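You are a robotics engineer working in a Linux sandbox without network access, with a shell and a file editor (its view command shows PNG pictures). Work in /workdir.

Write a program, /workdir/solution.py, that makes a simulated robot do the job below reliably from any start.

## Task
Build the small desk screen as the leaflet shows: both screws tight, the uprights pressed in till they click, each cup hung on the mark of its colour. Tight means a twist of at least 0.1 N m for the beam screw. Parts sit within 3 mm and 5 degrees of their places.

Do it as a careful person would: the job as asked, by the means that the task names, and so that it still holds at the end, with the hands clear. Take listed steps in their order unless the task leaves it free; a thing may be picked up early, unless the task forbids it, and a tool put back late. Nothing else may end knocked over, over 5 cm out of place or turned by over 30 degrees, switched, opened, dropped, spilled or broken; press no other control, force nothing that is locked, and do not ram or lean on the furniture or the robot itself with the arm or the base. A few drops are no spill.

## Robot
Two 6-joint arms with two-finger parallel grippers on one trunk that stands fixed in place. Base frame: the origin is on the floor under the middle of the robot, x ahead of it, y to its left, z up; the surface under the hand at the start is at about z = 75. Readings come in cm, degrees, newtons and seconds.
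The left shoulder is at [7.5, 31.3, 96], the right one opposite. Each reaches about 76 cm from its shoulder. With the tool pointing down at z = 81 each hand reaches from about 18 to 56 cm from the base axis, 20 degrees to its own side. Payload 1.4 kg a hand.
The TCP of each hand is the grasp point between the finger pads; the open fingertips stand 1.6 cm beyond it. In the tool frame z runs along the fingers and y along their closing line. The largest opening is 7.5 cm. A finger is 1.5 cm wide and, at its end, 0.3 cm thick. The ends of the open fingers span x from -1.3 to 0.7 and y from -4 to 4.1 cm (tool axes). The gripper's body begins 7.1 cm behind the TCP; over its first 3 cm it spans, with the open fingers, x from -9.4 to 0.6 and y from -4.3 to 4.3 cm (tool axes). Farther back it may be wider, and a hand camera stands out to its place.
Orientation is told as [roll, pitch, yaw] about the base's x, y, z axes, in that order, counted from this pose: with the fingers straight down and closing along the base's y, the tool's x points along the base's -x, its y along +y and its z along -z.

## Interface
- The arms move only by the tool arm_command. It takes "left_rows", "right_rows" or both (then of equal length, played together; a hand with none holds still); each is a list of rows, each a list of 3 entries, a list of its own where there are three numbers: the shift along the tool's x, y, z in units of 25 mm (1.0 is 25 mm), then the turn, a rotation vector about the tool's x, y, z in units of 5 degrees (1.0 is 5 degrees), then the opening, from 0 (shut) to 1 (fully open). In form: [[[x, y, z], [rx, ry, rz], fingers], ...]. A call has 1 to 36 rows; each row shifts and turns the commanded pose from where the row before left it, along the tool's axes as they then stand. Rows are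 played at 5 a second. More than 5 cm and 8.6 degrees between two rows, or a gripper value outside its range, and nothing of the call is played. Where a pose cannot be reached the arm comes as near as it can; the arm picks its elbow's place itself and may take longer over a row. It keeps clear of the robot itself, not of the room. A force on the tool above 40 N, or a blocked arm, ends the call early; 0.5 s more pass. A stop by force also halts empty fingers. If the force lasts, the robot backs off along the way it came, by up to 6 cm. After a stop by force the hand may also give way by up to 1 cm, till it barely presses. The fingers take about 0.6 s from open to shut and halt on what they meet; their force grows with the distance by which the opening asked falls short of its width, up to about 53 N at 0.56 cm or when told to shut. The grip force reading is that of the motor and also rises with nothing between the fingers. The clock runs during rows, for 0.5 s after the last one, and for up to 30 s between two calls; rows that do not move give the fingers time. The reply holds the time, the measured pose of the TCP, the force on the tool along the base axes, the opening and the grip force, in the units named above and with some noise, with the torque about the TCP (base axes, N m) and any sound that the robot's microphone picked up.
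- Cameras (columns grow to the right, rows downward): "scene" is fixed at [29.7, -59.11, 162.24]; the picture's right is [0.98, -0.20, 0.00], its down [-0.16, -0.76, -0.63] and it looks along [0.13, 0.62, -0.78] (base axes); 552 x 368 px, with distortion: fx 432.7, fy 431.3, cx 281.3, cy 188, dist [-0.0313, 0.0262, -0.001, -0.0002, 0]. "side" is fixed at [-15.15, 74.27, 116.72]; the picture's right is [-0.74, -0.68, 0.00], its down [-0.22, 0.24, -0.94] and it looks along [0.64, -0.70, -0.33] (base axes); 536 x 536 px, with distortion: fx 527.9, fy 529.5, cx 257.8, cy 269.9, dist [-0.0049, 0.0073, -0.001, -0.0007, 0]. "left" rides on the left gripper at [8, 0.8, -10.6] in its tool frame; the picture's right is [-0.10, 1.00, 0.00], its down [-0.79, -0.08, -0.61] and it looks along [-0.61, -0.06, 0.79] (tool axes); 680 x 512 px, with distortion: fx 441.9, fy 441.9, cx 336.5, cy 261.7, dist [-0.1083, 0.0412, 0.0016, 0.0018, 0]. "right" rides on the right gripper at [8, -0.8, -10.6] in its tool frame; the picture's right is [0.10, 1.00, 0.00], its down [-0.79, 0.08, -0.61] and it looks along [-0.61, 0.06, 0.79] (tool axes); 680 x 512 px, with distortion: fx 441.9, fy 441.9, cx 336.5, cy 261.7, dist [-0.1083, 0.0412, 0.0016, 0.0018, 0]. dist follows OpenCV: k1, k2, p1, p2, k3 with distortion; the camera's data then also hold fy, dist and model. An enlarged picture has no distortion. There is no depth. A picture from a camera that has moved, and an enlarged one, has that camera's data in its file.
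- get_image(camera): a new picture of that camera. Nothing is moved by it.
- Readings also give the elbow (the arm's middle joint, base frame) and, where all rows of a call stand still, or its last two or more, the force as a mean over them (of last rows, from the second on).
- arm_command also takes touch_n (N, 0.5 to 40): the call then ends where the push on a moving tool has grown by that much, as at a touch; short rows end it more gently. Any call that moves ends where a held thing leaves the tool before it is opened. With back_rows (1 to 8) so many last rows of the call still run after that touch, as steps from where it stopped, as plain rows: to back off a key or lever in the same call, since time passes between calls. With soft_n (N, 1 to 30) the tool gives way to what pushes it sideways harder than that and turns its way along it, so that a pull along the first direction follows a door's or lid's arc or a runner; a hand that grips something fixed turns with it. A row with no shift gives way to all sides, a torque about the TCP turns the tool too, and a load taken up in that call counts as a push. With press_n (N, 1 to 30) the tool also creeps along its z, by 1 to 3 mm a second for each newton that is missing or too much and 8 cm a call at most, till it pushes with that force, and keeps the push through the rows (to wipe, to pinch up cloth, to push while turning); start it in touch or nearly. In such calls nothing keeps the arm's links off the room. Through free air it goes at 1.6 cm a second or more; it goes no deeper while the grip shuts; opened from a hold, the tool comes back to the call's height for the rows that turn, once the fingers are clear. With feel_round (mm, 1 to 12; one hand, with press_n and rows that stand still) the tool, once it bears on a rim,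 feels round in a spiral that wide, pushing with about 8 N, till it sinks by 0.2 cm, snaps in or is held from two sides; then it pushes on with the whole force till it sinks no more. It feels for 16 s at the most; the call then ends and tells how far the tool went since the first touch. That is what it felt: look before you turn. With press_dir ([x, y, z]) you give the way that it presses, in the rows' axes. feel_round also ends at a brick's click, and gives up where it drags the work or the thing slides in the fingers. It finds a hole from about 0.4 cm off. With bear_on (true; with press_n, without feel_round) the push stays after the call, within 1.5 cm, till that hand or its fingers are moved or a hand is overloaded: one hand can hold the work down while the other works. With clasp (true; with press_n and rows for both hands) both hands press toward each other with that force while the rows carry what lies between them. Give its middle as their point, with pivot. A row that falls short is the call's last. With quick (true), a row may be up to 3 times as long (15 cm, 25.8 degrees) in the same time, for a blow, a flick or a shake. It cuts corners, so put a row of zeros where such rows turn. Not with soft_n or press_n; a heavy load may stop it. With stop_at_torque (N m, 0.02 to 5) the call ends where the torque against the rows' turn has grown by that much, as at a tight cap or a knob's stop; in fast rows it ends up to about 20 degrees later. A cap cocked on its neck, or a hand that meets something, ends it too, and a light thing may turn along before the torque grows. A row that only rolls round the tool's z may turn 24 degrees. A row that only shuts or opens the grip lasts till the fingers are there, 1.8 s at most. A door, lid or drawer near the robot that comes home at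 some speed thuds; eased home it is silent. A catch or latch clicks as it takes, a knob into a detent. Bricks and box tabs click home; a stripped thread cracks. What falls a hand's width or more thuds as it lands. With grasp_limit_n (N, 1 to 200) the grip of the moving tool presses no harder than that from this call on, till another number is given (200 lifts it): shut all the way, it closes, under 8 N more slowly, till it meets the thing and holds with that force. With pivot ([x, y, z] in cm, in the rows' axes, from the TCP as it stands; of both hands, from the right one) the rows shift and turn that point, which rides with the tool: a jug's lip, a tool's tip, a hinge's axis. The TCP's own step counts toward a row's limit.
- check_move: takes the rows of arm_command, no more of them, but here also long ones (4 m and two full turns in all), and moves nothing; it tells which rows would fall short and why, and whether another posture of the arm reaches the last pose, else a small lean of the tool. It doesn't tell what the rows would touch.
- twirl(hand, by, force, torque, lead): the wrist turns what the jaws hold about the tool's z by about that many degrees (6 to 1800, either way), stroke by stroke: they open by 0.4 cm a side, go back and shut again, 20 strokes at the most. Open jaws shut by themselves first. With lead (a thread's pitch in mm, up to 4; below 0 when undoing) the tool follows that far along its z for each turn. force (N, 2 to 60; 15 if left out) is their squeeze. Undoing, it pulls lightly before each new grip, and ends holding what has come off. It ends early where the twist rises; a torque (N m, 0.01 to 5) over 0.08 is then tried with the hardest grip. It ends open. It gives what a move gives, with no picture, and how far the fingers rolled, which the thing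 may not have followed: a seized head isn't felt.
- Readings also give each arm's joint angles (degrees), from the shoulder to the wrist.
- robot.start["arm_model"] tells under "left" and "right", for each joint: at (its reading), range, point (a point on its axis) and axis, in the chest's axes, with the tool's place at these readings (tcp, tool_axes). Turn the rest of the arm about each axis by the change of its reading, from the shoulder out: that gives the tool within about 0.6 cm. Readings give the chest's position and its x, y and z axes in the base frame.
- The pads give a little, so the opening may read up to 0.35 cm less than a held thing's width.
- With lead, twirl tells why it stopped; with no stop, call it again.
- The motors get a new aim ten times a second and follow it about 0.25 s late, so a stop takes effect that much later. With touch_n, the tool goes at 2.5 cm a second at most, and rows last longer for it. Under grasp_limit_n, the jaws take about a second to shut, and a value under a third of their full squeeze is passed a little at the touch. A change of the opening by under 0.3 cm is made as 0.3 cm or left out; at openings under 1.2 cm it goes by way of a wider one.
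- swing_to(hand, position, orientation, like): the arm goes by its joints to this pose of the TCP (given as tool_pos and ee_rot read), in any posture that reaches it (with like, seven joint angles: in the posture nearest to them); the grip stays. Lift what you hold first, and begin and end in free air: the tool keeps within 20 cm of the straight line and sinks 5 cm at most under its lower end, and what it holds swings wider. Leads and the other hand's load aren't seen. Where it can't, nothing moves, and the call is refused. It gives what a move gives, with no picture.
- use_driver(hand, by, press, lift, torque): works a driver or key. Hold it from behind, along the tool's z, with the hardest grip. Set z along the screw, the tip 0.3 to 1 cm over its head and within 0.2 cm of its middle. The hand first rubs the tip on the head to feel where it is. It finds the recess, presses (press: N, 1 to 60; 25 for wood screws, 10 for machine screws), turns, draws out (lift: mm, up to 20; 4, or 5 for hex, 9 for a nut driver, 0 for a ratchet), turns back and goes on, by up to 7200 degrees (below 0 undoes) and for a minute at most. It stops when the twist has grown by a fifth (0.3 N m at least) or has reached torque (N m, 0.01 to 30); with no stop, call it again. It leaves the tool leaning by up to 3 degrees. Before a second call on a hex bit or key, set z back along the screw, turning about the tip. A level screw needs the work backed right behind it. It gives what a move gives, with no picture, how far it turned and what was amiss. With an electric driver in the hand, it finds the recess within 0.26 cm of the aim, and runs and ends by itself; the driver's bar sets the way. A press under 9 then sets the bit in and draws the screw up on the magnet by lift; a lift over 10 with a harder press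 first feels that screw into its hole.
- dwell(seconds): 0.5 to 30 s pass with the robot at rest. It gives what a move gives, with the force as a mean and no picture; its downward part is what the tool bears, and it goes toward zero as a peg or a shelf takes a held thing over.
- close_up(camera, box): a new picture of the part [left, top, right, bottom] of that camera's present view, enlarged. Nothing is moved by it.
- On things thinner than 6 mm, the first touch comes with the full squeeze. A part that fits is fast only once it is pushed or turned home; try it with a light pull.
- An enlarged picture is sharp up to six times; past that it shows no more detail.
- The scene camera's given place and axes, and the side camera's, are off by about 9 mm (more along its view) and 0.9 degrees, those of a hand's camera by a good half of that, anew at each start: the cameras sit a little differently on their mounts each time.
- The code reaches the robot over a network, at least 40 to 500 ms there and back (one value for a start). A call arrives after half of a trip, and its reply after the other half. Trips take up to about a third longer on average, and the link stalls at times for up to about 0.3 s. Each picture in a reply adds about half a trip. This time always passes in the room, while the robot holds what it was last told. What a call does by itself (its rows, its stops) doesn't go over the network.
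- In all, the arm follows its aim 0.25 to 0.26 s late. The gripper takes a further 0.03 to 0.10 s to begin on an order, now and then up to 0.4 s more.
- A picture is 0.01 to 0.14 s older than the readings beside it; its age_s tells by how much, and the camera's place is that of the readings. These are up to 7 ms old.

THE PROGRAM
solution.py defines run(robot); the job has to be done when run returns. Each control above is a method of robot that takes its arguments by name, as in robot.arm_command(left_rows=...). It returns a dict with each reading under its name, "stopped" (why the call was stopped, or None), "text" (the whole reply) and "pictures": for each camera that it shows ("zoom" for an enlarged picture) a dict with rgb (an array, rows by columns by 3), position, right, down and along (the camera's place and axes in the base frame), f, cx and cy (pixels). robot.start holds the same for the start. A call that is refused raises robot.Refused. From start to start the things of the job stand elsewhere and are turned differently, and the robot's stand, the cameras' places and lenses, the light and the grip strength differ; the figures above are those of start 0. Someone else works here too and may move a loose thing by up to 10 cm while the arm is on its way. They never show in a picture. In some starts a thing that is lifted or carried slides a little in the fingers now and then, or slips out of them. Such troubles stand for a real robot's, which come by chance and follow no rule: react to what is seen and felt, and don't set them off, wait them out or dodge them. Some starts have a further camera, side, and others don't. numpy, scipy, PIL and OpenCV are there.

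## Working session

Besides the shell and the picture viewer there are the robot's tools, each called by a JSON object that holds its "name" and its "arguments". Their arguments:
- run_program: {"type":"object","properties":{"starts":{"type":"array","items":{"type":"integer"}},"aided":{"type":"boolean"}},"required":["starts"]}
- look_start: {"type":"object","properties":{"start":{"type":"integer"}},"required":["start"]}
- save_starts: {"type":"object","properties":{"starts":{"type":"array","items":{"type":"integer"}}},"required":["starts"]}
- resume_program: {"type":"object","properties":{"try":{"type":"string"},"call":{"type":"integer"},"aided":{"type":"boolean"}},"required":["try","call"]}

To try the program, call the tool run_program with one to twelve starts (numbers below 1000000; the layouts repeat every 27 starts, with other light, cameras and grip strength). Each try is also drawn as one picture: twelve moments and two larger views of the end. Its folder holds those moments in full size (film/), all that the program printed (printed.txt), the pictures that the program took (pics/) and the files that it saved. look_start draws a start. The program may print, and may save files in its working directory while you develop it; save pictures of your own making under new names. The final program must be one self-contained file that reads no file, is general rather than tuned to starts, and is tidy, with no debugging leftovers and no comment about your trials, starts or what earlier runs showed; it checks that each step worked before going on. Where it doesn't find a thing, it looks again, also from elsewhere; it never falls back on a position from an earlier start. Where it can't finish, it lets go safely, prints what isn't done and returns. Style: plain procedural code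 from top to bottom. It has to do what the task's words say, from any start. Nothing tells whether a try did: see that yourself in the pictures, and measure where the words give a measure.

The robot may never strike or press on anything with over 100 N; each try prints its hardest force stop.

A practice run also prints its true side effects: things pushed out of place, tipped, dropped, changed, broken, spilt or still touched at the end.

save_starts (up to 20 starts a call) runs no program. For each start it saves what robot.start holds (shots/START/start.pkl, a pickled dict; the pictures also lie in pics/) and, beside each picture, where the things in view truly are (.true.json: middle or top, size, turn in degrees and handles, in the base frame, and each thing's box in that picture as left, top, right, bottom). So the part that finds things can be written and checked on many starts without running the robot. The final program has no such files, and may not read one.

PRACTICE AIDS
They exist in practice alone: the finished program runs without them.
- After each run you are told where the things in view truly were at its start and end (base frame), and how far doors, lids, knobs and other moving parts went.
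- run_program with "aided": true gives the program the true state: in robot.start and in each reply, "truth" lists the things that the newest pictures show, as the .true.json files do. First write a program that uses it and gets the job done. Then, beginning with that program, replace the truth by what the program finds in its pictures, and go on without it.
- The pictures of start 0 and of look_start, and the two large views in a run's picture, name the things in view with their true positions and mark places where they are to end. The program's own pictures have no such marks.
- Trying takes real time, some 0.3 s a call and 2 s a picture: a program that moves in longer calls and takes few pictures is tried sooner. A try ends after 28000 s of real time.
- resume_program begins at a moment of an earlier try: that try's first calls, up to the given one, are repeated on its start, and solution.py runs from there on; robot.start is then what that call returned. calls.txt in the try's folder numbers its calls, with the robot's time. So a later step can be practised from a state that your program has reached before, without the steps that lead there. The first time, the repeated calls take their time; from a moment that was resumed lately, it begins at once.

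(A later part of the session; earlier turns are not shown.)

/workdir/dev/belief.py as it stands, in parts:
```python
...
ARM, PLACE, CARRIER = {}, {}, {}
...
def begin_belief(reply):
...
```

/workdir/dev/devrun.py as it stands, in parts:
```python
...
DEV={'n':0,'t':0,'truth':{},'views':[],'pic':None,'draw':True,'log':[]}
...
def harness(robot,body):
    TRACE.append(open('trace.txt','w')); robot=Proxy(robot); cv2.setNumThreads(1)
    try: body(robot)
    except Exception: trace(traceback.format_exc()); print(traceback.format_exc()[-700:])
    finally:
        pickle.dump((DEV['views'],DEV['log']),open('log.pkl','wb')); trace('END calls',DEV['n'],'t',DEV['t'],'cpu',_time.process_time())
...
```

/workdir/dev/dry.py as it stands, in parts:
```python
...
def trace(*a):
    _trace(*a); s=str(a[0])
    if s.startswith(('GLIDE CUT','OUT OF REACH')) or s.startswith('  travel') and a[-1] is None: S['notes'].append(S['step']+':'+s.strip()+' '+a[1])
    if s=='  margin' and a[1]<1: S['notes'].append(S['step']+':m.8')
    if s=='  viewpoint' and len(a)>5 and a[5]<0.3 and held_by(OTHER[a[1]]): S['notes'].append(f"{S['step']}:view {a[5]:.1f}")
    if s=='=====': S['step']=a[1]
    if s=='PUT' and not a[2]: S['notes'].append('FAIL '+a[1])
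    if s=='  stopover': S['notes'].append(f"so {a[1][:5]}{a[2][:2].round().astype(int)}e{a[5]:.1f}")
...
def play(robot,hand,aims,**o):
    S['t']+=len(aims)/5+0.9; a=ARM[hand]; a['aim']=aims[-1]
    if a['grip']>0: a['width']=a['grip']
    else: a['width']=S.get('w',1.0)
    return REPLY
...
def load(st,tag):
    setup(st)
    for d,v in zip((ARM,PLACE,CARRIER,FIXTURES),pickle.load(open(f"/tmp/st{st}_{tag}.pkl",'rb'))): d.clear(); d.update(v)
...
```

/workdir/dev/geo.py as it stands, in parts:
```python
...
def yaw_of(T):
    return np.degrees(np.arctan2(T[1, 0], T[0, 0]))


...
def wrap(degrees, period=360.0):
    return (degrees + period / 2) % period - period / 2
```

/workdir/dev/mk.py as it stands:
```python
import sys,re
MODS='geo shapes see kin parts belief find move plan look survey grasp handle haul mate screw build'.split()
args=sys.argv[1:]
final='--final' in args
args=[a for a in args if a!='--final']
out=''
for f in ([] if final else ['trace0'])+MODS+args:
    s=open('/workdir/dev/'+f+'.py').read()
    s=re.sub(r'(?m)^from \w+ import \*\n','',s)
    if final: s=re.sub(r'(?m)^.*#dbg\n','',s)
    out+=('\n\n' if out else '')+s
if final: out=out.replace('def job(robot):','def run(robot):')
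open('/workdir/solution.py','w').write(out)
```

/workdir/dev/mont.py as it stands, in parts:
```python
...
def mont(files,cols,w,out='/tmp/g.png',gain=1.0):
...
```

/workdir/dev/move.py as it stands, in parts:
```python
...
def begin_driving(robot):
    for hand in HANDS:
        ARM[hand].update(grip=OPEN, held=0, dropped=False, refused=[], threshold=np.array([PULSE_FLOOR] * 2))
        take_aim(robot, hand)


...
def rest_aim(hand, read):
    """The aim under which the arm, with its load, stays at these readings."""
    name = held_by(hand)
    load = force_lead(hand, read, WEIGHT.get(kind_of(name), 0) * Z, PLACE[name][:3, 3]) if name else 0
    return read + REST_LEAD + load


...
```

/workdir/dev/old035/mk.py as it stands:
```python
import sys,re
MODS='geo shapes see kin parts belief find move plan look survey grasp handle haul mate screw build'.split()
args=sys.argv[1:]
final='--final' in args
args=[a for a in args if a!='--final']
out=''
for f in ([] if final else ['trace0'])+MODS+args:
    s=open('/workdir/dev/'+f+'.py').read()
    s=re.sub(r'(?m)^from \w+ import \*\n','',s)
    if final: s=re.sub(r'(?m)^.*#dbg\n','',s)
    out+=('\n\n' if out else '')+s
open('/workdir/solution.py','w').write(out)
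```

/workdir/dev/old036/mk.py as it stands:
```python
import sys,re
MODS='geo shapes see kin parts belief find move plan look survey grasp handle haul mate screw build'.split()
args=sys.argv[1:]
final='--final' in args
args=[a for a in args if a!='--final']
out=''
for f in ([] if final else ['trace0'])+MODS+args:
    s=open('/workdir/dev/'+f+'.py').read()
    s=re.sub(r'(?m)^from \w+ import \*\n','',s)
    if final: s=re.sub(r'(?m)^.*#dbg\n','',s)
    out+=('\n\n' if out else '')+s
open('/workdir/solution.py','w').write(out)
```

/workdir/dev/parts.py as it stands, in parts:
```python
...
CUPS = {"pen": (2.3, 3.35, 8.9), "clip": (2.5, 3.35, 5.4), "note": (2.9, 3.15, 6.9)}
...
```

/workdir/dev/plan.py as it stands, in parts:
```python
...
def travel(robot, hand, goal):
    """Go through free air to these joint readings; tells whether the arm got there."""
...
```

```bash
cd /workdir/runs; grep -v "track\|travel" 038_start7/trace.txt | cut -c1-130
```

```text
MODE plain
  1 1 got [0.03 0.82 -1.29 0.81 0.01 -0.00] elb 42.92 F [-4.30 -4.40 -3.80] t 13.50
  -1 -1 got [0.04 -0.07 -2.27 0.20 -0.04 -0.01] elb 40.64 F [-1.70 -3.20 -2.60] t 14.60
  1 -1 got [0.01 1.31 -1.82 0.58 -0.01 0.02] elb 38.83 F [-2.80 -5.10 -4.60] t 15.80
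  -1 1 got [0.03 0.18 -1.40 1.72 -0.06 0.02] elb 37.43 F [2.90 2.90 1.20] t 17.00
  1 0 got [-0.09 0.90 -1.62 0.36 0.09 -0.01] elb 35.80 F [2.00 2.90 1.20] t 18.20
  -1 0 got [-0.07 0.09 0.42 0.04 -0.04 0.07] elb 36.22 F [3.70 5.80 2.40] t 19.30
  0 1 got [-0.07 -0.21 -1.84 0.84 0.04 -0.01] elb 34.38 F [2.20 1.90 1.40] t 20.60
  0 -1 got [0.12 -0.05 0.24 -0.48 -0.08 0.01] elb 34.62 F [1.40 -0.10 0.20] t 21.80
  1 1 got [0.05 0.84 -2.00 1.15 0.00 0.02] elb 32.62 F [2.00 2.70 1.10] t 23.50
  -1 -1 got [-0.09 -0.19 -3.40 0.30 0.06 -0.01] elb 29.22 F [-0.60 -1.70 0.40] t 24.60
MODE reaim
  1 1 got [-0.04 0.12 0.55 0.15 -0.04 -0.00] elb 45.73 F [2.00 1.70 0.90] t 33.00
     aim got [0.03 0.07 -0.14 0.05 -0.01 -0.01] elb 45.58 F [2.40 3.30 2.70] t 34.00
  -1 -1 got [0.03 -0.27 0.53 -0.67 0.00 -0.07] elb 46.12 F [0.40 1.60 0.80] t 35.10
     aim got [0.01 0.06 -0.10 0.03 -0.01 0.08] elb 46.02 F [2.00 2.60 1.50] t 36.00
  1 -1 got [-0.10 -0.13 0.29 -0.46 0.03 -0.01] elb 46.31 F [-0.60 -2.70 -2.10] t 37.40
     aim got [0.02 0.14 -0.32 0.22 -0.01 0.02] elb 45.99 F [2.30 3.20 2.60] t 38.30
  -1 1 got [-0.05 -0.18 -0.09 0.69 -0.01 -0.01] elb 45.90 F [-1.30 -2.10 -1.50] t 39.40
     aim got [0.03 0.17 -0.30 0.22 0.00 -0.01] elb 45.60 F [3.80 4.90 3.40] t 40.30
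  1 0 got [0.06 0.33 -0.79 0.09 0.01 0.00] elb 44.81 F [-3.10 -3.80 -3.20] t 41.60
     aim got [-0.01 0.13 -0.20 0.19 -0.03 -0.01] elb 44.61 F [3.70 5.10 2.10] t 42.50
  -1 0 got [-0.03 -0.14 0.37 -0.12 0.01 0.00] elb 44.98 F [-0.50 -0.70 0.00] t 43.60
     aim got [0.02 0.08 -0.17 0.06 -0.00 -0.01] elb 44.81 F [4.10 4.60 2.40] t 44.60
  0 1 got [-0.03 -0.06 0.18 0.15 0.04 0.02] elb 44.98 F [-0.10 0.00 -1.10] t 45.70
     aim got [0.01 0.08 -0.10 0.09 -0.03 -0.01] elb 44.88 F [3.80 5.00 3.60] t 46.60
  0 -1 got [0.10 -0.00 0.24 -0.53 -0.00 -0.07] elb 45.12 F [0.90 2.20 1.80] t 47.80
     aim got [-0.01 -0.09 0.21 -0.10 0.01 0.06] elb 45.33 F [-3.50 -4.10 -3.10] t 48.80
  1 1 got [0.05 0.21 0.88 0.47 -0.01 -0.07] elb 46.21 F [3.70 4.50 2.10] t 49.90
     aim got [-0.05 -0.13 0.38 -0.40 0.11 -0.00] elb 46.60 F [-3.80 -5.10 -3.10] t 50.80
  -1 -1 got [0.01 0.08 0.47 -0.53 -0.03 -0.01] elb 47.07 F [3.30 4.80 2.50] t 51.90
     aim got [-0.04 -0.09 0.42 -0.20 0.01 0.01] elb 47.48 F [0.60 -0.60 -0.80] t 52.90
MODE rests
  1 1 got [-0.01 0.13 -0.44 0.47 -0.00 0.02] elb 45.13 F [3.00 3.10 1.50] t 61.20
  -1 -1 got [-0.11 -0.09 0.05 -0.59 0.01 0.01] elb 45.18 F [2.40 2.50 1.10] t 62.70
  1 -1 got [-0.05 -0.16 -0.11 -0.07 0.02 0.00] elb 45.07 F [-4.70 -4.50 -4.20] t 64.20
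  -1 1 got [-0.00 0.13 -0.29 0.39 -0.05 0.05] elb 44.78 F [3.20 4.80 2.80] t 65.70
  1 0 got [-0.02 0.74 -0.47 -0.09 0.01 -0.00] elb 44.31 F [-2.20 -1.40 -1.90] t 67.20
  -1 0 got [-0.05 -0.13 -0.43 -0.13 0.08 0.02] elb 43.87 F [-4.30 -6.20 -3.90] t 68.80
  0 1 got [0.03 0.18 -0.50 0.32 -0.07 -0.01] elb 43.38 F [2.30 2.80 2.80] t 70.20
  0 -1 got [0.01 -0.09 0.21 -0.28 -0.00 0.01] elb 43.59 F [0.00 0.10 -0.10] t 71.80
  1 1 got [-0.03 -0.08 0.12 0.40 0.01 0.01] elb 43.71 F [-1.30 -2.00 -2.80] t 73.30
  -1 -1 got [-0.03 -0.12 -0.10 -0.39 -0.02 -0.02] elb 43.61 F [1.00 0.90 0.10] t 74.90
MODE two
  1 1 got [-0.06 0.62 -0.72 0.92 -0.04 -0.00] elb 43.80 F [-0.80 -1.10 -0.30] t 82.90
  -1 -1 got [0.03 -0.08 0.11 -0.61 0.02 -0.00] elb 43.91 F [2.50 3.10 1.00] t 84.30
  1 -1 got [-0.08 0.03 -1.12 0.06 0.03 0.02] elb 42.79 F [-3.40 -4.50 -2.70] t 85.60
  -1 1 got [0.03 -0.03 -1.39 1.33 -0.06 -0.00] elb 41.40 F [1.90 2.10 2.40] t 87.00
  1 0 got [0.01 -0.07 -0.69 0.21 0.02 0.00] elb 40.72 F [-4.30 -4.40 -3.20] t 88.30
  -1 0 got [0.08 -0.02 -1.23 0.37 -0.02 0.00] elb 39.49 F [-2.40 -3.70 -1.30] t 89.60
  0 1 got [0.03 -0.09 -1.00 0.40 -0.06 0.01] elb 38.49 F [-3.60 -4.70 -2.40] t 91.10
  0 -1 got [-0.02 0.09 -0.00 -0.50 -0.04 0.06] elb 38.49 F [1.60 3.20 1.40] t 92.40
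  1 1 got [-0.05 -0.15 0.38 -0.20 0.02 0.01] elb 38.86 F [-1.30 -2.70 -1.20] t 93.80
  -1 -1 got [-0.16 -0.29 1.26 -0.89 0.01 0.01] elb 40.12 F [2.70 3.20 2.30] t 95.20
MODE ramp
  1 1 got [0.06 -0.05 0.48 0.10 0.01 -0.02] elb 45.41 F [0.70 0.00 -0.20] t 104.10
  -1 -1 got [-0.03 0.03 -0.09 -0.09 0.01 -0.01] elb 45.32 F [1.50 1.10 0.30] t 105.60
  1 -1 got [-0.01 -0.14 0.06 -0.53 0.08 0.01] elb 45.38 F [-4.10 -4.30 -3.50] t 107.10
  -1 1 got [-0.06 0.05 -0.24 0.43 -0.10 0.00] elb 45.13 F [-0.30 0.40 -0.40] t 108.70
  1 0 got [-0.01 0.07 -0.05 0.04 0.00 0.00] elb 45.08 F [-0.30 1.10 1.00] t 110.30
  -1 0 got [0.02 -0.26 0.15 -0.05 0.03 0.00] elb 45.22 F [-4.20 -5.70 -4.40] t 111.80
  0 1 got [-0.10 0.15 -0.73 0.49 0.08 0.01] elb 44.49 F [0.90 1.80 1.10] t 113.30
  0 -1 got [0.05 -0.03 0.04 -0.30 -0.08 0.00] elb 44.53 F [-1.50 -0.80 -0.50] t 114.80
  1 1 got [-0.04 0.39 0.22 0.33 -0.02 -0.02] elb 44.75 F [-2.60 -3.50 -3.70] t 116.40
  -1 -1 got [0.02 0.04 -0.17 -0.44 0.07 0.00] elb 44.58 F [-2.00 -2.20 -1.80] t 117.90
MODE dwell
  1 1 got [0.08 0.13 0.30 0.18 -0.02 -0.00] elb 45.23 F [-2.50 -3.90 -3.20] t 125.60
     dwell got [0.01 -0.01 -0.04 0.05 0.00 -0.00] elb 45.19 F [-2.90 -4.00 -3.00] t 126.80
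     dwell got [-0.00 -0.01 -0.01 -0.01 0.03 0.00] elb 45.18 F [-2.30 -3.60 -3.60] t 128.00
     still got [-0.00 0.02 -0.06 0.02 -0.01 0.00] elb 45.12 F [-2.50 -3.30 -1.90] t 129.00
     still got [-0.00 0.00 -0.01 -0.01 0.00 0.00] elb 45.11 F [-2.70 -4.20 -2.40] t 129.90
     still got [0.00 -0.01 -0.00 0.00 -0.00 0.00] elb 45.10 F [-1.80 -2.60 -3.00] t 130.80
  -1 -1 got [0.02 -0.12 -0.31 -0.18 -0.01 -0.00] elb 44.79 F [-3.00 -6.30 -3.00] t 131.90
     dwell got [-0.03 0.08 -0.38 0.23 0.10 0.01] elb 44.41 F [-4.50 -5.30 -3.10] t 133.10
     dwell got [0.00 -0.01 -0.00 -0.02 -0.00 0.00] elb 44.41 F [-4.20 -5.70 -3.20] t 134.40
     still got [0.02 0.00 -0.01 -0.01 -0.07 -0.01] elb 44.40 F [-3.60 -5.40 -3.30] t 135.30
     still got [0.00 -0.01 -0.00 0.00 -0.00 0.00] elb 44.39 F [-3.90 -4.60 -3.10] t 136.20
     still got [0.01 0.03 -0.07 0.02 -0.00 -0.00] elb 44.32 F [-4.00 -5.90 -3.00] t 137.20
  1 -1 got [-0.03 0.37 -0.15 0.06 -0.02 -0.01] elb 44.17 F [-0.70 -0.40 -0.90] t 138.30
     dwell got [0.03 -0.02 -0.01 -0.01 -0.01 -0.01] elb 44.16 F [-1.10 -2.30 -2.30] t 139.50
     dwell got [-0.01 -0.01 -0.01 -0.00 0.00 0.00] elb 44.15 F [-0.70 -2.10 -2.30] t 140.90
     still got [-0.00 0.02 -0.06 0.03 -0.00 0.00] elb 44.09 F [-0.70 -2.30 -1.20] t 141.80
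     still got [-0.01 -0.04 0.03 0.00 0.00 0.00] elb 44.12 F [-1.40 -2.50 -1.60] t 142.80
     still got [0.01 -0.00 -0.01 -0.01 -0.00 -0.00] elb 44.11 F [-1.50 -1.60 -1.40] t 143.70
  -1 1 got [-0.11 0.02 -0.16 0.17 0.02 0.03] elb 43.95 F [2.80 3.50 1.50] t 144.80
     dwell got [-0.01 -0.00 0.04 -0.05 -0.00 0.01] elb 43.99 F [2.80 3.20 2.10] t 146.00
     dwell got [-0.00 0.01 0.00 -0.00 0.00 -0.00] elb 43.99 F [2.60 3.60 2.20] t 147.20
     still got [0.00 0.00 0.00 0.00 0.00 0.00] elb 43.99 F [2.80 3.80 1.40] t 148.10
     still got [0.01 -0.02 0.03 -0.01 -0.03 -0.00] elb 44.02 F [2.30 3.10 1.90] t 149.00
     still got [-0.00 -0.04 0.07 -0.02 -0.00 0.00] elb 44.09 F [2.00 3.90 2.00] t 149.90
END calls 110 t 149.90 cpu 1.32
```

```bash
cd /workdir/dev; cat > x3.py <<'E'
def body(robot):
    begin_belief(robot.start); begin_driving(robot); DEV['draw']=False
    hand='right'; arm=ARM[hand]
    pats=[(1,1),(-1,-1),(1,-1),(-1,1),(1,0),(-1,0),(0,1),(0,-1),(1,1),(-1,-1)]
    for rep in range(2):
     for elbow in (39,47):
      goal=np.array([53+rep*3,44-(elbow-45)/2,elbow,44-(elbow-45)/2,-7,-7.])
      for mode in ('plain','integral','rests','both'):
        travel(robot,hand,goal+[0,-3,5,0,0,0]); travel(robot,hand,goal); out=[];F=[];sh=[]
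        for s,w in pats:
            before=arm['read']; rest=rest_aim(hand,before); tap=np.array([0,3.2*s,0,1.9*w,0,0])
            r=play(robot,hand,[rest+tap,rest]+[rest]*(mode in('rests','both')))
            e=(arm['read']-before)[2]; out.append(e); F.append(r['right_ft_force'][1]); sh.append((arm['read']-before)[1]+e/2)
            if mode in('integral','both'): arm['aim']=arm['aim']+0.7*e*np.array([0,-0.5,1,-0.5,0,0])
        trace('MODE',elbow,mode,np.array(out),'rms',np.sqrt(np.mean(np.square(out))),'F',np.array(F).round(),'sh',np.array(sh))
def run(robot): harness(robot,body)
E
python3 mk.py devrun x3
```

```text
(no output)
```

{"name": "run_program", "arguments": {"starts": [7], "aided": true}}

```text
start 7: the program ran to its end; ended at 315 s after 226 calls; force stops 0; side effects: none; picture: runs/039_start7/film.png
truly, at the start (base frame, cm): screen foot middle [61.5, 7.0, 77.4], turned -90.0 degrees; round spacer middle [73.5, 24.2, 76.5], turned 179.0 degrees; round spacer middle [72.2, 41.3, 76.5], turned -168.0 degrees; short beam middle [43.4, -13.0, 76.2], turned -88.0 degrees; felt slat middle [37.9, 30.7, 77.8], turned -92.0 degrees; felt slat middle [41.7, 30.5, 77.8], turned -92.0 degrees; felt slat middle [34.1, 30.8, 77.8], turned -92.0 degrees; top rail middle [28.7, -10.3, 75.7], turned -109.0 degrees; pen cup middle [51.3, -13.9, 79.4], turned -88.0 degrees; clip cup middle [51.2, -20.9, 77.7], turned -92.0 degrees; note cup middle [52.8, -32.0, 78.4], turned -116.0 degrees; beam screw middle [48.8, 31.4, 77.2], turned -175.0 degrees; grooved upright middle [51.0, 41.2, 84.5], turned -85.0 degrees; beam screw middle [49.2, 27.4, 77.2], turned -175.0 degrees; grooved upright middle [51.5, 35.2, 84.5], turned -85.0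 degrees; slat rest middle [37.9, 30.7, 76.0], turned -92.0 degrees
truly, at the end (base frame, cm): screen foot middle [61.5, 7.0, 77.4], turned -90.0 degrees; round spacer middle [73.5, 24.2, 76.5], turned 179.0 degrees; round spacer middle [72.2, 41.3, 76.5], turned -168.0 degrees; short beam middle [43.4, -13.0, 76.2], turned -88.0 degrees; felt slat middle [37.9, 30.7, 77.8], turned -92.0 degrees; felt slat middle [41.7, 30.5, 77.8], turned -92.0 degrees; felt slat middle [34.1, 30.8, 77.8], turned -92.0 degrees; top rail middle [28.7, -10.3, 75.7], turned -109.0 degrees; pen cup middle [51.3, -13.9, 79.4], turned -88.0 degrees; clip cup middle [51.2, -20.9, 77.7], turned -92.0 degrees; note cup middle [52.8, -32.0, 78.4], turned -116.0 degrees; beam screw middle [48.8, 31.4, 77.2], turned -175.0 degrees; grooved upright middle [51.0, 41.2, 84.5], turned -85.0 degrees; beam screw middle [49.2, 27.4, 77.2], turned -175.0 degrees; grooved upright middle [51.5, 35.2, 84.5], turned -85.0 degrees; slat rest middle [37.9, 30.7, 76.0], turned -92.0 degrees
```

```bash
cd /workdir/runs; grep MODE 039_start7/trace.txt | sed 's/\.00//g' | cut -c1-230
```

```text
MODE 39 plain [-0.89 -3.49 -4.92 -0.30 -0.11 3.81 -1.49 -0.60 -2.20 -1.80] rms 2.50 F [-2 -8 6 -8 6 -2 1 3 3 -6] sh [0.86 -2.05 1.24 -1.75 1.43 0.93 -0.57 -0.29 0.93 -0.21]
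MODE 39 integral [0.41 1.26 0.35 -1.42 -4.79 2.99 -0.52 1.10 2.49 1.36] rms 2.13 F [1 2 -5 -7 -1 -4 2 1 6 4] sh [0.42 -0.47 0.07 -0.94 -0.93 0.12 -0 0.48 1.73 -0.44]
MODE 39 rests [-0.73 -0.04 -1.97 0.38 -2.70 -2.11 -2.08 1.88 -3.40 0.80] rms 1.91 F [1 4 3 -0 -1 -4 1 -1 -5 5] sh [0.20 -0.25 -0.35 0.04 -0.07 -1.40 -0.47 0.74 -1 1.04]
MODE 39 both [-0.62 2.53 -0.72 0.52 -0.19 0.49 -0.51 0.20 -0.61 2.12] rms 1.14 F [4 -1 6 -0 3 -6 1 -3 -3 5] sh [0.72 -0.30 0.98 -0.66 0.46 -0.45 -0.09 -0 0.57 -0.19]
MODE 47 plain [-0.39 0.27 -0.18 0.79 0.91 1.02 0.32 -0.02 0.36 -0.10] rms 0.55 F [5 -2 3 2 3 4 3 4 2 3] sh [0.30 -0.06 0.01 -0.66 0.50 -0.56 0.14 0.02 0.33 -0.25]
MODE 47 integral [-0.98 0 -0.69 0.47 0.21 0.02 -0.34 -0.09 0.19 0.12] rms 0.43 F [3 -5 -0 1 -3 -5 1 4 3 -6] sh [0.67 -0.28 0.75 -0.89 0.57 -0.59 -0.08 0.02 0.04 -0.96]
MODE 47 rests [0.23 0.21 -1.58 -0.12 0.45 0.25 -0.11 -0.12 -0.57 0.57] rms 0.60 F [5 0 -3 -1 5 -2 -0 -0 6 3] sh [0.23 0.04 -0.08 -0.10 0.51 -0.02 -0.01 -0.08 0.74 -0.38]
MODE 47 both [-0.20 0.43 0.12 0.81 -3.43 0.70 0.38 0.21 0.96 0.86] rms 1.23 F [4 -3 5 2 -0 3 -1 3 6 -1] sh [0 -0.24 0.50 -0.44 -0.14 0.04 0.12 0.14 0.61 -0.83]
MODE 39 plain [-1.21 0.30 0.58 0.96 -1.55 -0.38 -1.02 -0.15 -1.20 0.59] rms 0.91 F [4 1 -5 -8 -2 -8 -3 -5 2 -3] sh [0.05 -0.33 0.30 -0.58 0.17 -0.52 -0.54 -0.18 0.83 -0.43]
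MODE 39 integral [1.80 0.32 -0.20 1.17 -0.59 -0.21 0.21 -1.24 -0.04 -0.32] rms 0.83 F [5 -3 1 4 -2 2 -2 -6 4 -5] sh [1.32 -0.25 0.28 -0.21 0.60 -0.03 0.03 -0.85 0.14 -0.46]
MODE 39 rests [-0.52 -0.36 -0.31 0.38 0.02 1.11 1.29 0.91 0.51 0.01] rms 0.68 F [-2 -4 4 4 4 0 6 7 3 2] sh [-0.05 -0.30 0.56 -0.38 0.28 0.17 0.90 0.55 0.20 -0.49]
MODE 39 both [-0.23 0.59 -0.37 0.89 -0.29 1.02 -0.63 0.38 0.20 0.11] rms 0.55 F [4 -1 1 -0 5 -1 -4 4 -2 -5] sh [0.34 -0.17 0.12 -0.21 -0.01 -0.47 -0.38 0.25 0.26 -0.63]
MODE 47 plain [-0.87 -1.61 -1.58 -0.59 -0.12 0.32 -0.23 0.11 -2.68 -0.42] rms 1.17 F [4 -2 -2 -3 -1 -3 -2 -2 -3 -6] sh [0.57 -1.01 0.80 -0.42 0.68 -0.01 0.02 -0.06 -0.08 -0.43]
MODE 47 integral [-0.12 -0.38 -0.04 -0.48 -0 1.02 0.28 -0.10 0.10 -0.59] rms 0.43 F [-0 -5 -4 -3 6 4 -2 2 4 -5] sh [0.46 -0.65 0.22 -0.73 0.27 -0.32 0.10 -0.01 0.57 -0.55]
MODE 47 rests [-0.30 -0.12 0.05 -0.04 -0.22 -0.97 -1.50 -0.21 -0.11 -0.50] rms 0.60 F [-3 2 2 2 -6 -7 -4 -4 1 -5] sh [0.69 -0.06 0.05 -0.53 0.41 -0.59 -0.79 -0.12 0.33 -0.35]
MODE 47 both [-0.23 0.10 -0 0.21 0.92 0.18 0.02 -0.17 0.15 -0.27] rms 0.33 F [4 1 1 -2 5 1 -1 3 -4 -5] sh [0.13 -0.35 0.37 -0.19 0.65 -0.37 -0.01 -0.04 0.12 -0.14]
```

```bash
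cd /workdir/dev; cat > t53.py <<'E'
import sys; sys.path.insert(0,'/workdir/dev')
import pickle,glob,json,numpy as np
from belief import *
for d in sorted(glob.glob('/workdir/runs/03[67]_start*')):
    try: st,cov,n=pickle.load(open(d+'/cp_survey.pkl','rb'))
    except Exception as e: print(d,e); continue
    s=int(d.split('start')[1])
    fs=glob.glob(f'/workdir/shots/{s}/pics/*.true.json')
    if not fs: print(d,'no shots',[ (c,round(yaw_of(st['PLACE'][c]))) for c in CUPS]); continue
    things={}
    for f in fs:
        t=json.load(open(f)); t=t.get('things',t) if isinstance(t,dict) else t
        for x in t: things[x['name']]=x
    out=[]
    for c,nm in [('pen','pen cup'),('clip','clip cup'),('note','note cup'),('foot','screen foot'),('rail','top rail')]:
        if nm in things: out.append(f"{c} {wrap(yaw_of(st['PLACE'][c])-things[nm]['yaw'],360):.0f} ({np.linalg.norm(st['PLACE'][c][:2,3]-things[nm]['centre'][:2]):.1f})")
    print(d[-12:],out)
E
python3 t53.py; grep -n "discover clip\|likely clip" ../runs/037_start19/trace.txt | head -20 | cut -c1-160
```

```text
s/036_start1 ['pen 0 (0.3)', 'clip -0 (0.3)', 'note 0 (0.3)', 'foot -0 (0.3)', 'rail 0 (0.3)']
/036_start10 ['pen 1 (0.9)', 'clip -1 (0.8)', 'note -0 (0.8)', 'foot -0 (0.9)', 'rail -1 (0.8)']
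/036_start11 ['pen 0 (0.2)', 'clip 1 (0.3)', 'note -0 (0.3)', 'foot 0 (0.3)', 'rail -0 (0.2)']
/036_start12 ['pen 0 (0.9)', 'clip 0 (1.0)', 'note 1 (1.0)', 'foot 1 (0.8)', 'rail 1 (0.7)']
s/036_start2 ['pen -0 (0.7)', 'clip 0 (0.6)', 'note 0 (0.7)', 'foot 0 (0.7)', 'rail 0 (0.7)']
s/036_start3 ['pen 0 (0.8)', 'clip 0 (0.8)', 'note 0 (0.8)', 'foot 0 (0.7)', 'rail 0 (0.6)']
s/036_start4 ['pen -1 (1.0)', 'clip -1 (1.1)', 'note -0 (1.4)', 'foot -1 (1.0)', 'rail -1 (0.8)']
s/036_start5 ['pen 0 (0.5)', 'clip 0 (0.5)', 'note -0 (0.5)', 'foot 0 (0.5)', 'rail -0 (0.6)']
s/036_start6 ['pen -0 (0.6)', 'clip 0 (0.6)', 'note 0 (0.6)', 'foot 0 (0.6)', 'rail -0 (0.5)']
s/036_start7 ['pen 1 (0.9)', 'clip -1 (0.9)', 'note -0 (1.0)', 'foot -0 (0.9)', 'rail -0 (1.0)']
s/036_start8 ['pen 0 (0.9)', 'clip -0 (0.9)', 'note 0 (1.0)', 'foot -0 (0.9)', 'rail -1 (0.9)']
s/036_start9 ['pen 0 (1.3)', 'clip 0 (1.3)', 'note -0 (1.4)', 'foot -0 (1.4)', 'rail -0 (1.4)']
/037_start11 ['pen -0 (0.3)', 'clip 0 (0.3)', 'note 0 (0.3)', 'foot 0 (0.3)', 'rail -0 (0.3)']
/037_start13 ['pen 1 (0.4)', 'clip 0 (0.5)', 'note 0 (0.5)', 'foot 0 (0.3)', 'rail 0 (0.3)']
/037_start14 ['pen 2 (0.1)', 'clip 0 (0.1)', 'note 0 (0.2)', 'foot 0 (0.2)', 'rail 0 (0.1)']
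/037_start15 ['pen 1 (0.3)', 'clip -0 (0.3)', 'note 1 (0.3)', 'foot 0 (0.4)', 'rail -0 (0.3)']
/037_start16 ['pen 0 (0.4)', 'clip 1 (0.4)', 'note 0 (0.4)', 'foot 0 (0.5)', 'rail -0 (0.5)']
/037_start17 ['pen -0 (0.7)', 'clip 0 (0.6)', 'note -0 (0.6)', 'foot 0 (0.7)', 'rail 0 (0.6)']
/037_start18 ['pen 1 (0.0)', 'clip 1 (0.1)', 'note 0 (0.0)', 'foot 0 (0.1)', 'rail -0 (0.1)']
/037_start19 ['pen 0 (0.5)', 'clip 104 (2.0)', 'note -0 (0.6)', 'foot -1 (0.4)', 'rail -0 (0.4)']
/workdir/runs/037_start29 no shots [('pen', -81), ('clip', -94), ('note', -88)]
/workdir/runs/037_start32 no shots [('pen', -120), ('clip', -99), ('note', -98)]
s/037_start4 ['pen -1 (1.2)', 'clip -1 (1.2)', 'note -1 (1.4)', 'foot -1 (1.3)', 'rail -1 (0.9)']
s/037_start7 ['pen 1 (1.1)', 'clip -1 (1.1)', 'note -0 (1.2)', 'foot 0 (1.2)', 'rail -0 (1.1)']
17:   likely clip 0.46 ([50.12 -20.08 -13.17] [51.33 -22.66 70.62] [51.68 -21.21 9.47])
18:   discover clip [50.12 -20.08] -13.17 46 share 0.71 colour 0.59 True 6.69 merit 0.71
19:   discover clip [51.33 -22.66] 70.62 68 share 0.61 colour 0.44 True 3.46 merit 0.57
20:   discover clip [51.68 -21.21] 9.47 36 share 0.49 colour 0.58 False 13.42 merit 0.49
```

```bash
cd /workdir/dev; cat > t54.py <<'E'
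import re,glob,collections
c=collections.defaultdict(list)
for f in sorted(glob.glob('/workdir/runs/03[67]_start*/trace.txt')):
    best={};cur=None;phase='s'
    for l in open(f):
        if 'CHECKPOINT survey' in l: phase='a'
        m=re.match(r'\s+discover (.*?) \[.*\] \S+ (\d+) share (\S+) colour (\S+) (\w+) \S+ merit (\S+)',l)
        if m:
            e=(float(m[6]),int(m[2]),m[5])
            if e>best.get(m[1],(0,)): best[m[1]]=e
        if 'SHOW' in l:
            for k,e in best.items():
                if e[0]>0.7 and e[2]=='True' and e[1]>20: c[phase+' '+k].append(e[:2])
            best={}
for k,v in sorted(c.items()): print(k,' '.join(f'{a:.2f}/{b}' for a,b in sorted(v)[:10]),len(v))
E
python3 t54.py; grep -A30 "^DROPPED" ../runs/037_start13/trace.txt | cut -c1-150 | grep -v follow
```

```text
a beam 0.71/221 0.81/117 0.88/238 0.97/256 0.98/303 1.00/255 6
a brown slat 0.86/70 0.91/227 2
a pen 0.72/101 0.91/172 0.99/170 3
a rail 0.91/280 0.97/195 0.98/211 1.00/235 4
a spacer 1 0.88/76 1
a spacer 2 0.88/45 0.88/62 2
s beam 0.88/139 0.89/171 0.95/242 0.97/139 0.97/231 0.97/251 0.98/231 0.99/99 0.99/101 0.99/102 24
s beige slat 0.78/169 0.81/238 0.90/168 0.90/169 0.90/197 0.91/150 0.91/173 0.91/182 0.91/184 0.91/190 24
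s brown slat 0.86/191 0.87/202 0.89/158 0.91/177 0.91/189 0.92/183 0.94/195 0.95/173 0.95/174 0.95/186 24
s clip 0.71/46 0.75/95 0.75/113 0.76/113 0.77/149 0.79/110 0.80/91 0.82/94 0.83/104 0.84/94 24
s foot 0.88/212 0.92/211 0.94/188 0.95/209 0.95/211 0.95/213 0.96/209 0.96/211 0.97/209 0.97/211 24
s group 0.72/348 0.76/404 0.77/370 0.77/389 0.77/412 0.77/436 0.78/347 0.78/403 0.79/344 0.79/369 24
s note 0.71/167 0.72/172 0.74/150 0.74/168 0.78/120 0.78/163 0.80/99 0.81/120 0.82/98 0.82/116 24
s pen 0.74/131 0.78/101 0.79/173 0.81/79 0.82/103 0.82/176 0.83/106 0.85/101 0.86/127 0.87/105 24
s rail 0.92/161 0.93/167 0.95/115 0.95/147 0.96/136 0.96/148 0.96/167 0.97/148 0.97/151 0.97/154 24
s spacer 1 0.77/27 0.81/30 0.82/32 0.84/33 0.84/44 0.87/42 0.89/34 0.89/40 0.89/41 0.89/41 24
s spacer 2 0.77/42 0.77/42 0.81/54 0.84/43 0.85/38 0.87/43 0.88/42 0.88/57 0.89/42 0.90/43 23
s teal slat 0.87/200 0.89/198 0.92/174 0.94/180 0.95/148 0.95/153 0.95/186 0.95/201 0.96/165 0.96/180 24
DROPPED beam 0.00 [57.90 5.36 106.66] ({'name': 'screen foot', 'centre': [61.5, 7.0, 77.4], 'size': [34.0, 10.0, 4.8], 'yaw': -90.0, 'tilt': 0, 'foot_
CHECKPOINT dropped_beam call 80 t 203.40 cpu 46.98
FIND AGAIN beam [58.11 5.27 107.00]
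  viewpoint left [58.11 5.27 77.00] 27 [45.11 35.50 116.03] -0.37 0.78
  travel left [23.13 27.05 89.46 67.85 -71.45 94.24] corners 2
  track left 26 miss [-0.17 0.41 -0.21 0.45 0.58 -0.04]
   likely beam 0.63 ([53.34 0.17 102.51] [55.52 -9.61 103.24])
   likely beam 0.64 ([58.24 -2.89 -78.03] [53.42 -3.37 102.64] [53.94 -5.17 103.11])
   discover beam [53.34 0.17] 102.51 89 share 0.86 colour 0.97 False 0.17 merit 0.86
   discover beam [55.52 -9.61] 103.24 93 share 0.64 colour 0.02 False 2.41 merit 0.33
   discover beam [58.24 -2.89] -78.03 75 share 0.63 colour 0.90 True 0.21 merit 0.63
   discover beam [53.42 -3.37] 102.64 71 share 0.63 colour 0.78 True 0.03 merit 0.63
   discover beam [53.94 -5.17] 103.11 77 share 0.53 colour 0.49 True 1.02 merit 0.52
  SHOW 87 left 1 t 217.00
  viewpoint left [53.84 -0.06 76.38] 22 [36.35 28.81 117.60] 0.22 0.92
  travel left [19.20 1.32 115.15 71.11 -65.96 101.87] corners 2
  track left 10 miss [0.28 0.46 -0.68 0.96 -0.46 -0.86]
```

```bash
cd /workdir/dev; awk '/===== pen/{p=1} p' ../runs/037_start19/trace.txt | grep -v "likely\|discover\|track" | sed 's/ sd .*//' | cut -c1-175 | head -24; awk '/^DROPPED/{p=1} p' ../runs/037_start13/trace.txt | grep "SHOW\|FOUND\|is there\|grasp" | head -20 | cut -c1-140
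```

```text
===== pen
  grasp left pen appeal -751.56 -357.53 -186.06 at [0.00 -1.34 8.20] lean 50.00 4.60
  grasp right pen appeal 4.50 8.00 8.00 at [0.00 -3.21 8.20] lean 50.00 0.28
  travel left [35.00 0.00 105.00 65.00 0.00 0.00] corners 2
  travel right [-47.98 -1.47 120.48 61.62 50.27 93.11] corners 2
   follow right note 101 0.81 2.28 [-0.07 -0.13 -0.10 -0.19 0.03 0.03] 
   follow right clip 87 0.36 0.47 [0.03 -0.04 0.00 0.01 0.00 -0.05] REJECT
   follow right foot 645 0.88 6.89 [-0.02 0.05 -0.12 0.08 -0.07 0.21] 
  SHOW 1529 right 1 t 2369.60
  is there pen 0.00
  viewpoint right [31.19 -43.42 81.28] 30 [27.70 -30.21 98.66] 1.42 1.00
  travel right [22.00 38.48 119.69 67.76 -43.76 33.77] corners 2
   follow right pen 220 0.90 2.03 [0.04 0.09 0.02 -0.22 0.07 -0.08] 
  SHOW 1533 right 1 t 2380.30
  is there pen 0.90
PUT pen False ((pen [-0.77 -0.40 -0.01] -0.53 0))
  grasp left pen appeal -769.98 -366.74 -185.67 at [0.00 -1.34 8.20] lean 50.00 4.60
  grasp right pen appeal 4.50 8.00 8.00 at [0.00 -3.21 8.20] lean 50.00 0.28
  travel right [-47.86 -1.06 120.05 61.90 50.37 92.98] corners 2
   follow right note 102 0.79 1.09 [-0.05 -0.09 -0.07 -0.13 0.01 0.03] 
   follow right clip 87 0.47 0.31 [0.01 -0.04 -0.01 -0.02 -0.00 -0.01] REJECT
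   follow right foot 645 0.86 3.37 [0.02 0.02 -0.10 0.09 -0.07 0.15] 
  SHOW 1536 right 1 t 2389.10
  is there pen 0.00
  SHOW 87 left 1 t 217.00
  SHOW 90 left 1 t 222.10
  SHOW 93 left 1 t 227.30
FOUND beam True [53.22 0.39 75.00] 0.00 ((foot [0.37 0.15 -0.00] 0.26 0) (rail [0.47 0.10 -0.01] 0.23 0) (clip [0.52 0.14 -0.00] 0.09 0) (no
  grasp left pen appeal 6.00 8.00 8.00 at [0.00 -1.34 7.20] lean 40.00 4.60
  grasp right pen appeal 7.00 8.00 8.00 at [0.00 -3.21 8.20] lean 0.00 0.28
  SHOW 98 right 1 t 245.00
  is there pen 0.90
  SHOW 100 right 1 t 247.90
  is there pen 0.89
  SHOW 116 right 1 t 268.40
  SHOW 119 right 1 t 276.90
  SHOW 124 right 1 t 285.50
  is there pen 0.92
  grasp left beam appeal 6.00 8.00 8.00 at [0.00 0.00 2.14] lean 30.00 4.00
  grasp right beam appeal -4467.89 -4.79 -2214.45 at [2.00 0.00 2.14] lean 30.00 4.00
  SHOW 129 left 1 t 299.90
  is there beam 0.65
  SHOW 131 left 1 t 302.90
  is there beam 0.00
```

```bash
cd /workdir/dev; python3 - <<'E'
import mont,glob
g=lambda r,n: glob.glob(f'/workdir/runs/{r}/ov_{n:04d}_*')[0]
mont.mont([g('037_start13',87),g('037_start13',93),g('037_start13',129),g('037_start13',131),g('037_start19',1529),g('037_start19',1533)],3,600)
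E
awk '/^DROPPED/{p=1} p' ../runs/037_start13/trace.txt | grep "likely\|discover\|SHOW" | sed -n 9,26p | cut -c1-140
```

```text
   likely beam 0.89 ([53.30 0.45 102.83])
   likely beam 0.59 ([52.34 0.98 102.79] [53.73 2.23 -77.25] [19.10 -17.33 -89.68])
   discover beam [53.30 0.45] 102.83 168 share 0.62 colour 0.99 True 0.27 merit 0.62
   discover beam [52.34 0.98] 102.79 152 share 0.56 colour 0.98 True 0.04 merit 0.56
   discover beam [53.73 2.23] -77.25 167 share 0.59 colour 0.03 True 3.20 merit 0.31
   discover beam [19.10 -17.33] -89.68 121 share 0.53 colour 0.98 True 0.66 merit 0.53
  SHOW 90 left 1 t 222.10
   likely beam 0.92 ([53.17 0.37 -77.49])
   likely beam 0.66 ([57.89 -2.27 -78.84] [54.17 -0.85 -77.36] [52.52 0.80 102.96])
   discover beam [53.17 0.37] -77.49 117 share 0.81 colour 0.99 True 0.16 merit 0.81
   discover beam [57.89 -2.27] -78.84 93 share 0.58 colour 0.73 True 1.12 merit 0.58
   discover beam [54.17 -0.85] -77.36 93 share 0.67 colour 0.78 True 6.39 merit 0.67
   discover beam [52.52 0.80] 102.96 89 share 0.63 colour 0.20 True 0.82 merit 0.44
  SHOW 93 left 1 t 227.30
  SHOW 98 right 1 t 245.00
  SHOW 100 right 1 t 247.90
  SHOW 116 right 1 t 268.40
  SHOW 119 right 1 t 276.90
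```

View /tmp/g.png

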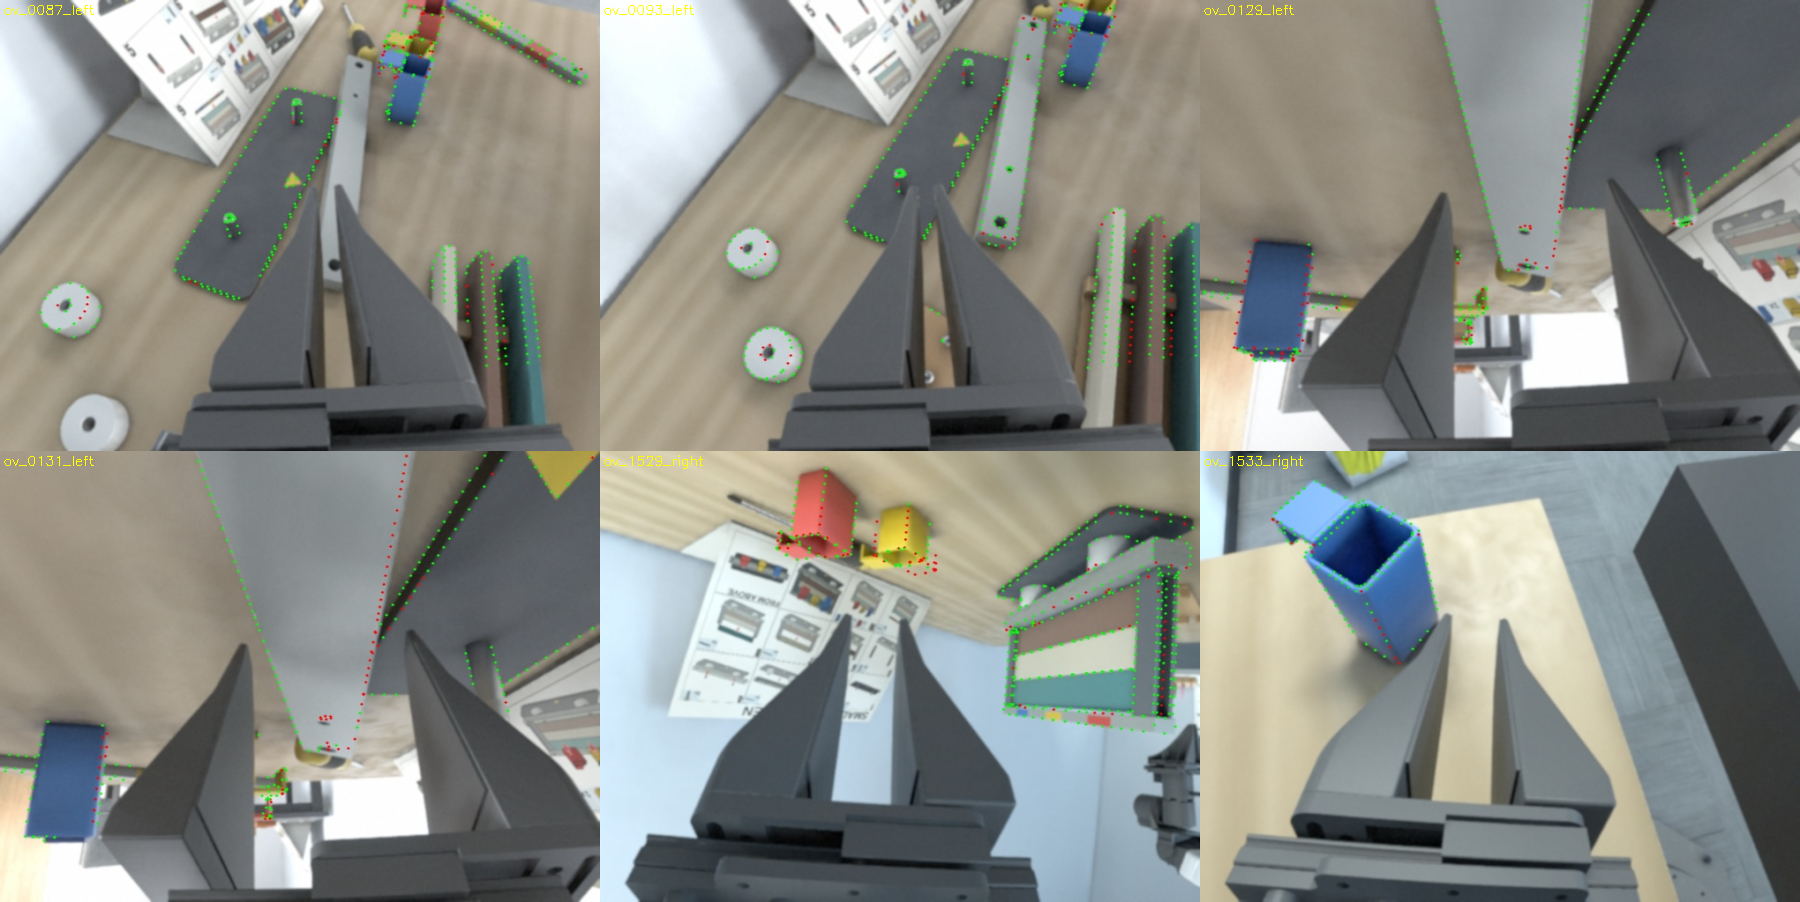

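```bash
cd /workdir/dev; cat > steps.py <<'E'
import re,glob,sys
for f in sorted(glob.glob(f'/workdir/runs/{sys.argv[1]}_start*/trace.txt'),key=lambda f:int(f.split('start')[1].split('/')[0])):
    t=0;out=[];fails=0;en=0;drop=''
    for l in open(f):
        m=re.match(r'CHECKPOINT (survey|haul|done_.*?) call \d+ t (\S+)',l)
        if l.startswith('PUT') and ' False' in l: fails+=1
        if l.startswith('ENTER'): en+=1
        if l.startswith('FIND AGAIN'): drop+='?'
        if m:
            n=m[1].replace('done_','').split(); out.append(f"{n[0][:2]}{n[1] if len(n)>1 and len(n[1])==1 else ''}:{float(m[2])-t:.0f}"+'!'*fails+drop+(f'e{en}' if en>1+('slat' in l) else '')); t=float(m[2]); fails=0; en=0; drop=''
        if l.startswith('END'): out.append('END '+l.split()[4]+'!'*fails+drop)
    print(f.split('/')[3][4:],' '.join(out))
E
python3 steps.py 037; grep "^FOUND beam" ../runs/037_start13/trace.txt | grep -o "(beam \[[^)]*)"; cat dry.py | head -60
```

```text
start4 su:56 ha:352? sp1:146 sp2:115 be:197 sc1:504 sc2:552 up1:112 up2:143 br:198 be:206 te:223 ra:181 pe:140 cl:176 no:129 END 3437.70
start7 su:59 ha:326 sp1:131 sp2:110 be:105 sc1:468 sc2:475 up1:114 up2:114 br:172 be:192 te:193 ra:132 pe:389!!!? END 3253.40!?
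start11 su:58 ha:298 sp1:102 sp2:95 be:102 sc1:363 END 1190.80!?
start13 su:81 END 543.70???
start14 su:88 ha:340 sp1:154 sp2:126 be:173 sc1:487 sc2:499 up1:153 up2:130 br:212 be:206 te:190 ra:119 pe:145 cl:138 no:150 END 3320.10
start15 su:48 ha:252 sp1:116 sp2:93 be:164! sc1:392 sc2:402 up1:107 up2:103 br:180 be:161 te:155 ra:104 pe:122 cl:106 no:104 END 2616.00
start16 su:58 ha:311 sp1:122 sp2:111 be:118 sc1:462! sc2:453 up1:116 up2:121 br:205 be:201 te:189 ra:110 pe:133 cl:132 no:118 END 2968.40
start17 su:57 ha:362 sp1:168!? sp2:114 be:160 sc1:470 sc2:450 up1:124 up2:121 br:202 be:185 te:190 ra:130 pe:97 cl:124 no:121 END 3082.30
start18 su:47 ha:358? sp1:109 sp2:103 be:132 sc1:499 sc2:406 up1:123 up2:104 br:189 be:170 te:170 ra:160 pe:133 cl:108 no:116 END 2935.50
start19 su:94 ha:313 sp1:98 sp2:92 be:90 sc1:434 sc2:416 up1:120 up2:111 br:160 be:159 te:167 ra:100 END 2475.20!!!!!!
start29 su:51 ha:371 sp1:106 sp2:104 be:110 sc1:415 sc2:447 up1:110 up2:122 br:175 be:189 te:177 ra:123 pe:117 cl:117 no:113 END 2853.70
start32 su:52 ha:438? sp1:112 sp2:108 be:115 sc1:431 sc2:480 up1:119 up2:122 br:706!e10 be:186 te:203 ra:187 pe:106 cl:120 no:121 END 3613.30
(beam [0.12 -0.21 -0.50] -0.23 15)
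(beam [0.49 0.01 0.30] -0.21 15)
"""Planning-only simulation: python3 dry.py layouts..."""
import sys,re,pickle,time,devlib,numpy as np
MODS='geo shapes see kin parts belief find move plan look survey grasp handle haul mate screw build'.split()
src=''.join(re.sub(r'(?m)^from \w+ import \*\n','',open(f'/workdir/dev/{f}.py').read())+'\n' for f in ['trace0']+MODS)
exec(compile(src,'sol','exec'))
np.set_printoptions(precision=1,suppress=True,linewidth=170)
S={'t':0,'pics':0,'notes':[],'step':'','travel':0}
_trace=trace
def trace(*a):
    _trace(*a); s=str(a[0])
    if s.startswith(('GLIDE CUT','OUT OF REACH')) or s.startswith('  travel') and a[-1] is None: S['notes'].append(S['step']+':'+s.strip()+' '+a[1])
    if s=='  margin' and a[1]<1: S['notes'].append(S['step']+':m.8')
    if s=='  viewpoint' and len(a)>5 and a[5]<0.3 and held_by(OTHER[a[1]]): S['notes'].append(f"{S['step']}:view {a[5]:.1f}")
    if s=='=====': S['step']=a[1]
    if s=='PUT' and not a[2]: S['notes'].append('FAIL '+a[1])
    if s=='  stopover': S['notes'].append(f"so {a[1][:5]}{a[2][:2].round().astype(int)}e{a[5]:.1f}")
def against_truth(): return []
def screws_truth(): return []
def truth_list(): return []
REPLY={'stopped':None,'text':'heard: snap'}
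for h in HANDS: REPLY[h+'_ft_torque']=[0,0,0.3]; REPLY[h+'_ft_force']=[0,0,0]
def play(robot,hand,aims,**o):
    S['t']+=len(aims)/5+0.9; a=ARM[hand]; a['aim']=aims[-1]
    if a['grip']>0: a['width']=a['grip']
    else: a['width']=S.get('w',1.0)
    return REPLY
def track(robot,hand,reads,push=0*Z):
    reads=np.array(reads); a=ARM[hand]; play(robot,hand,list(reads)+[reads[-1]]*3)
    room=np.minimum(reads-LOWEST,HIGHEST-reads).min()
    c=clearance(hand,reads,a['width'],[g for g in surroundings(hand)],None).min()
    if room<0: S['notes'].append(f"{S['step']}:limit {room:.1f}")
    if c<-0.35: S['notes'].append(f"{S['step']}:touch {hand} {c:.1f}"); _trace('TOUCH',hand,c)
    a['read']=reads[-1]; return REPLY
def take_aim(robot,hand): S['t']+=1.2; ARM[hand].update(aim=ARM[hand]['read'],lost=False)
def settle(robot,hand,goal,tip,room,tries=10):
    S['t']+=5; r,m=reading_for(hand,goal@inverse(tip))
    if m<0: S['notes'].append(f"{S['step']}:settle limit {m:.1f}")
    else: ARM[hand]['read']=r
def dip(robot,hand,name,height):
    S['t']+=4; ARM[hand]['read']=reading_for(hand,tool_for(name,shift(z=height)@seat_of(name)))[0]
VIEW={'f':np.array([442.,442]),'centre':np.array([336.,261]),'dist':np.array([-.108,.04,0,0,0]),'size':np.array([680,512])}
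def count(hand,name):
    return len(visible_edges(VIEW,SHAPES[name],inverse(camera_pose(hand))@where(name),solids_in_view(hand,[name]))['local'])
def look(robot,hand,names,spots=()):
    S['pics']+=1+len(spots); c={n:count(hand,n) for n in names}; _trace('   look',hand,c); return {n:float(c[n]>=12) for n in names}
def is_there(robot,hand,name):
    S['pics']+=1; c=count(hand,name); _trace('   there',hand,name,c)
    if c<12: S['notes'].append(f"{S['step']}:unseen {name} {c}")
    return True
def relocate(robot,name): S['notes'].append(f"{S['step']}:relocate {name}"); return True
_grip=grip
def grip(robot,name,grasp):
    S['w']=grasp['width']-0.1; S['notes'].append(f"[{name[:2]}{name[-1]} {grasp['hand'][0]}{grasp['appeal']:.0f}]") if grasp['appeal']<2 and name!='foot' else 0
    return _grip(robot,name,grasp)
_pinch=pinch_head
def pinch_head(robot,hand,name,roll):
    S['w']=1.0; _pinch(robot,hand,name,roll); PLACE[name]=PLACE[name]@shift(z=-min(seat_miss(name)[2],0.2)); RUNNING_TWISTS.clear()
_pw=post_watcher
def post_watcher(robot,hand,name):
    ok=_pw(robot,hand,name)
```

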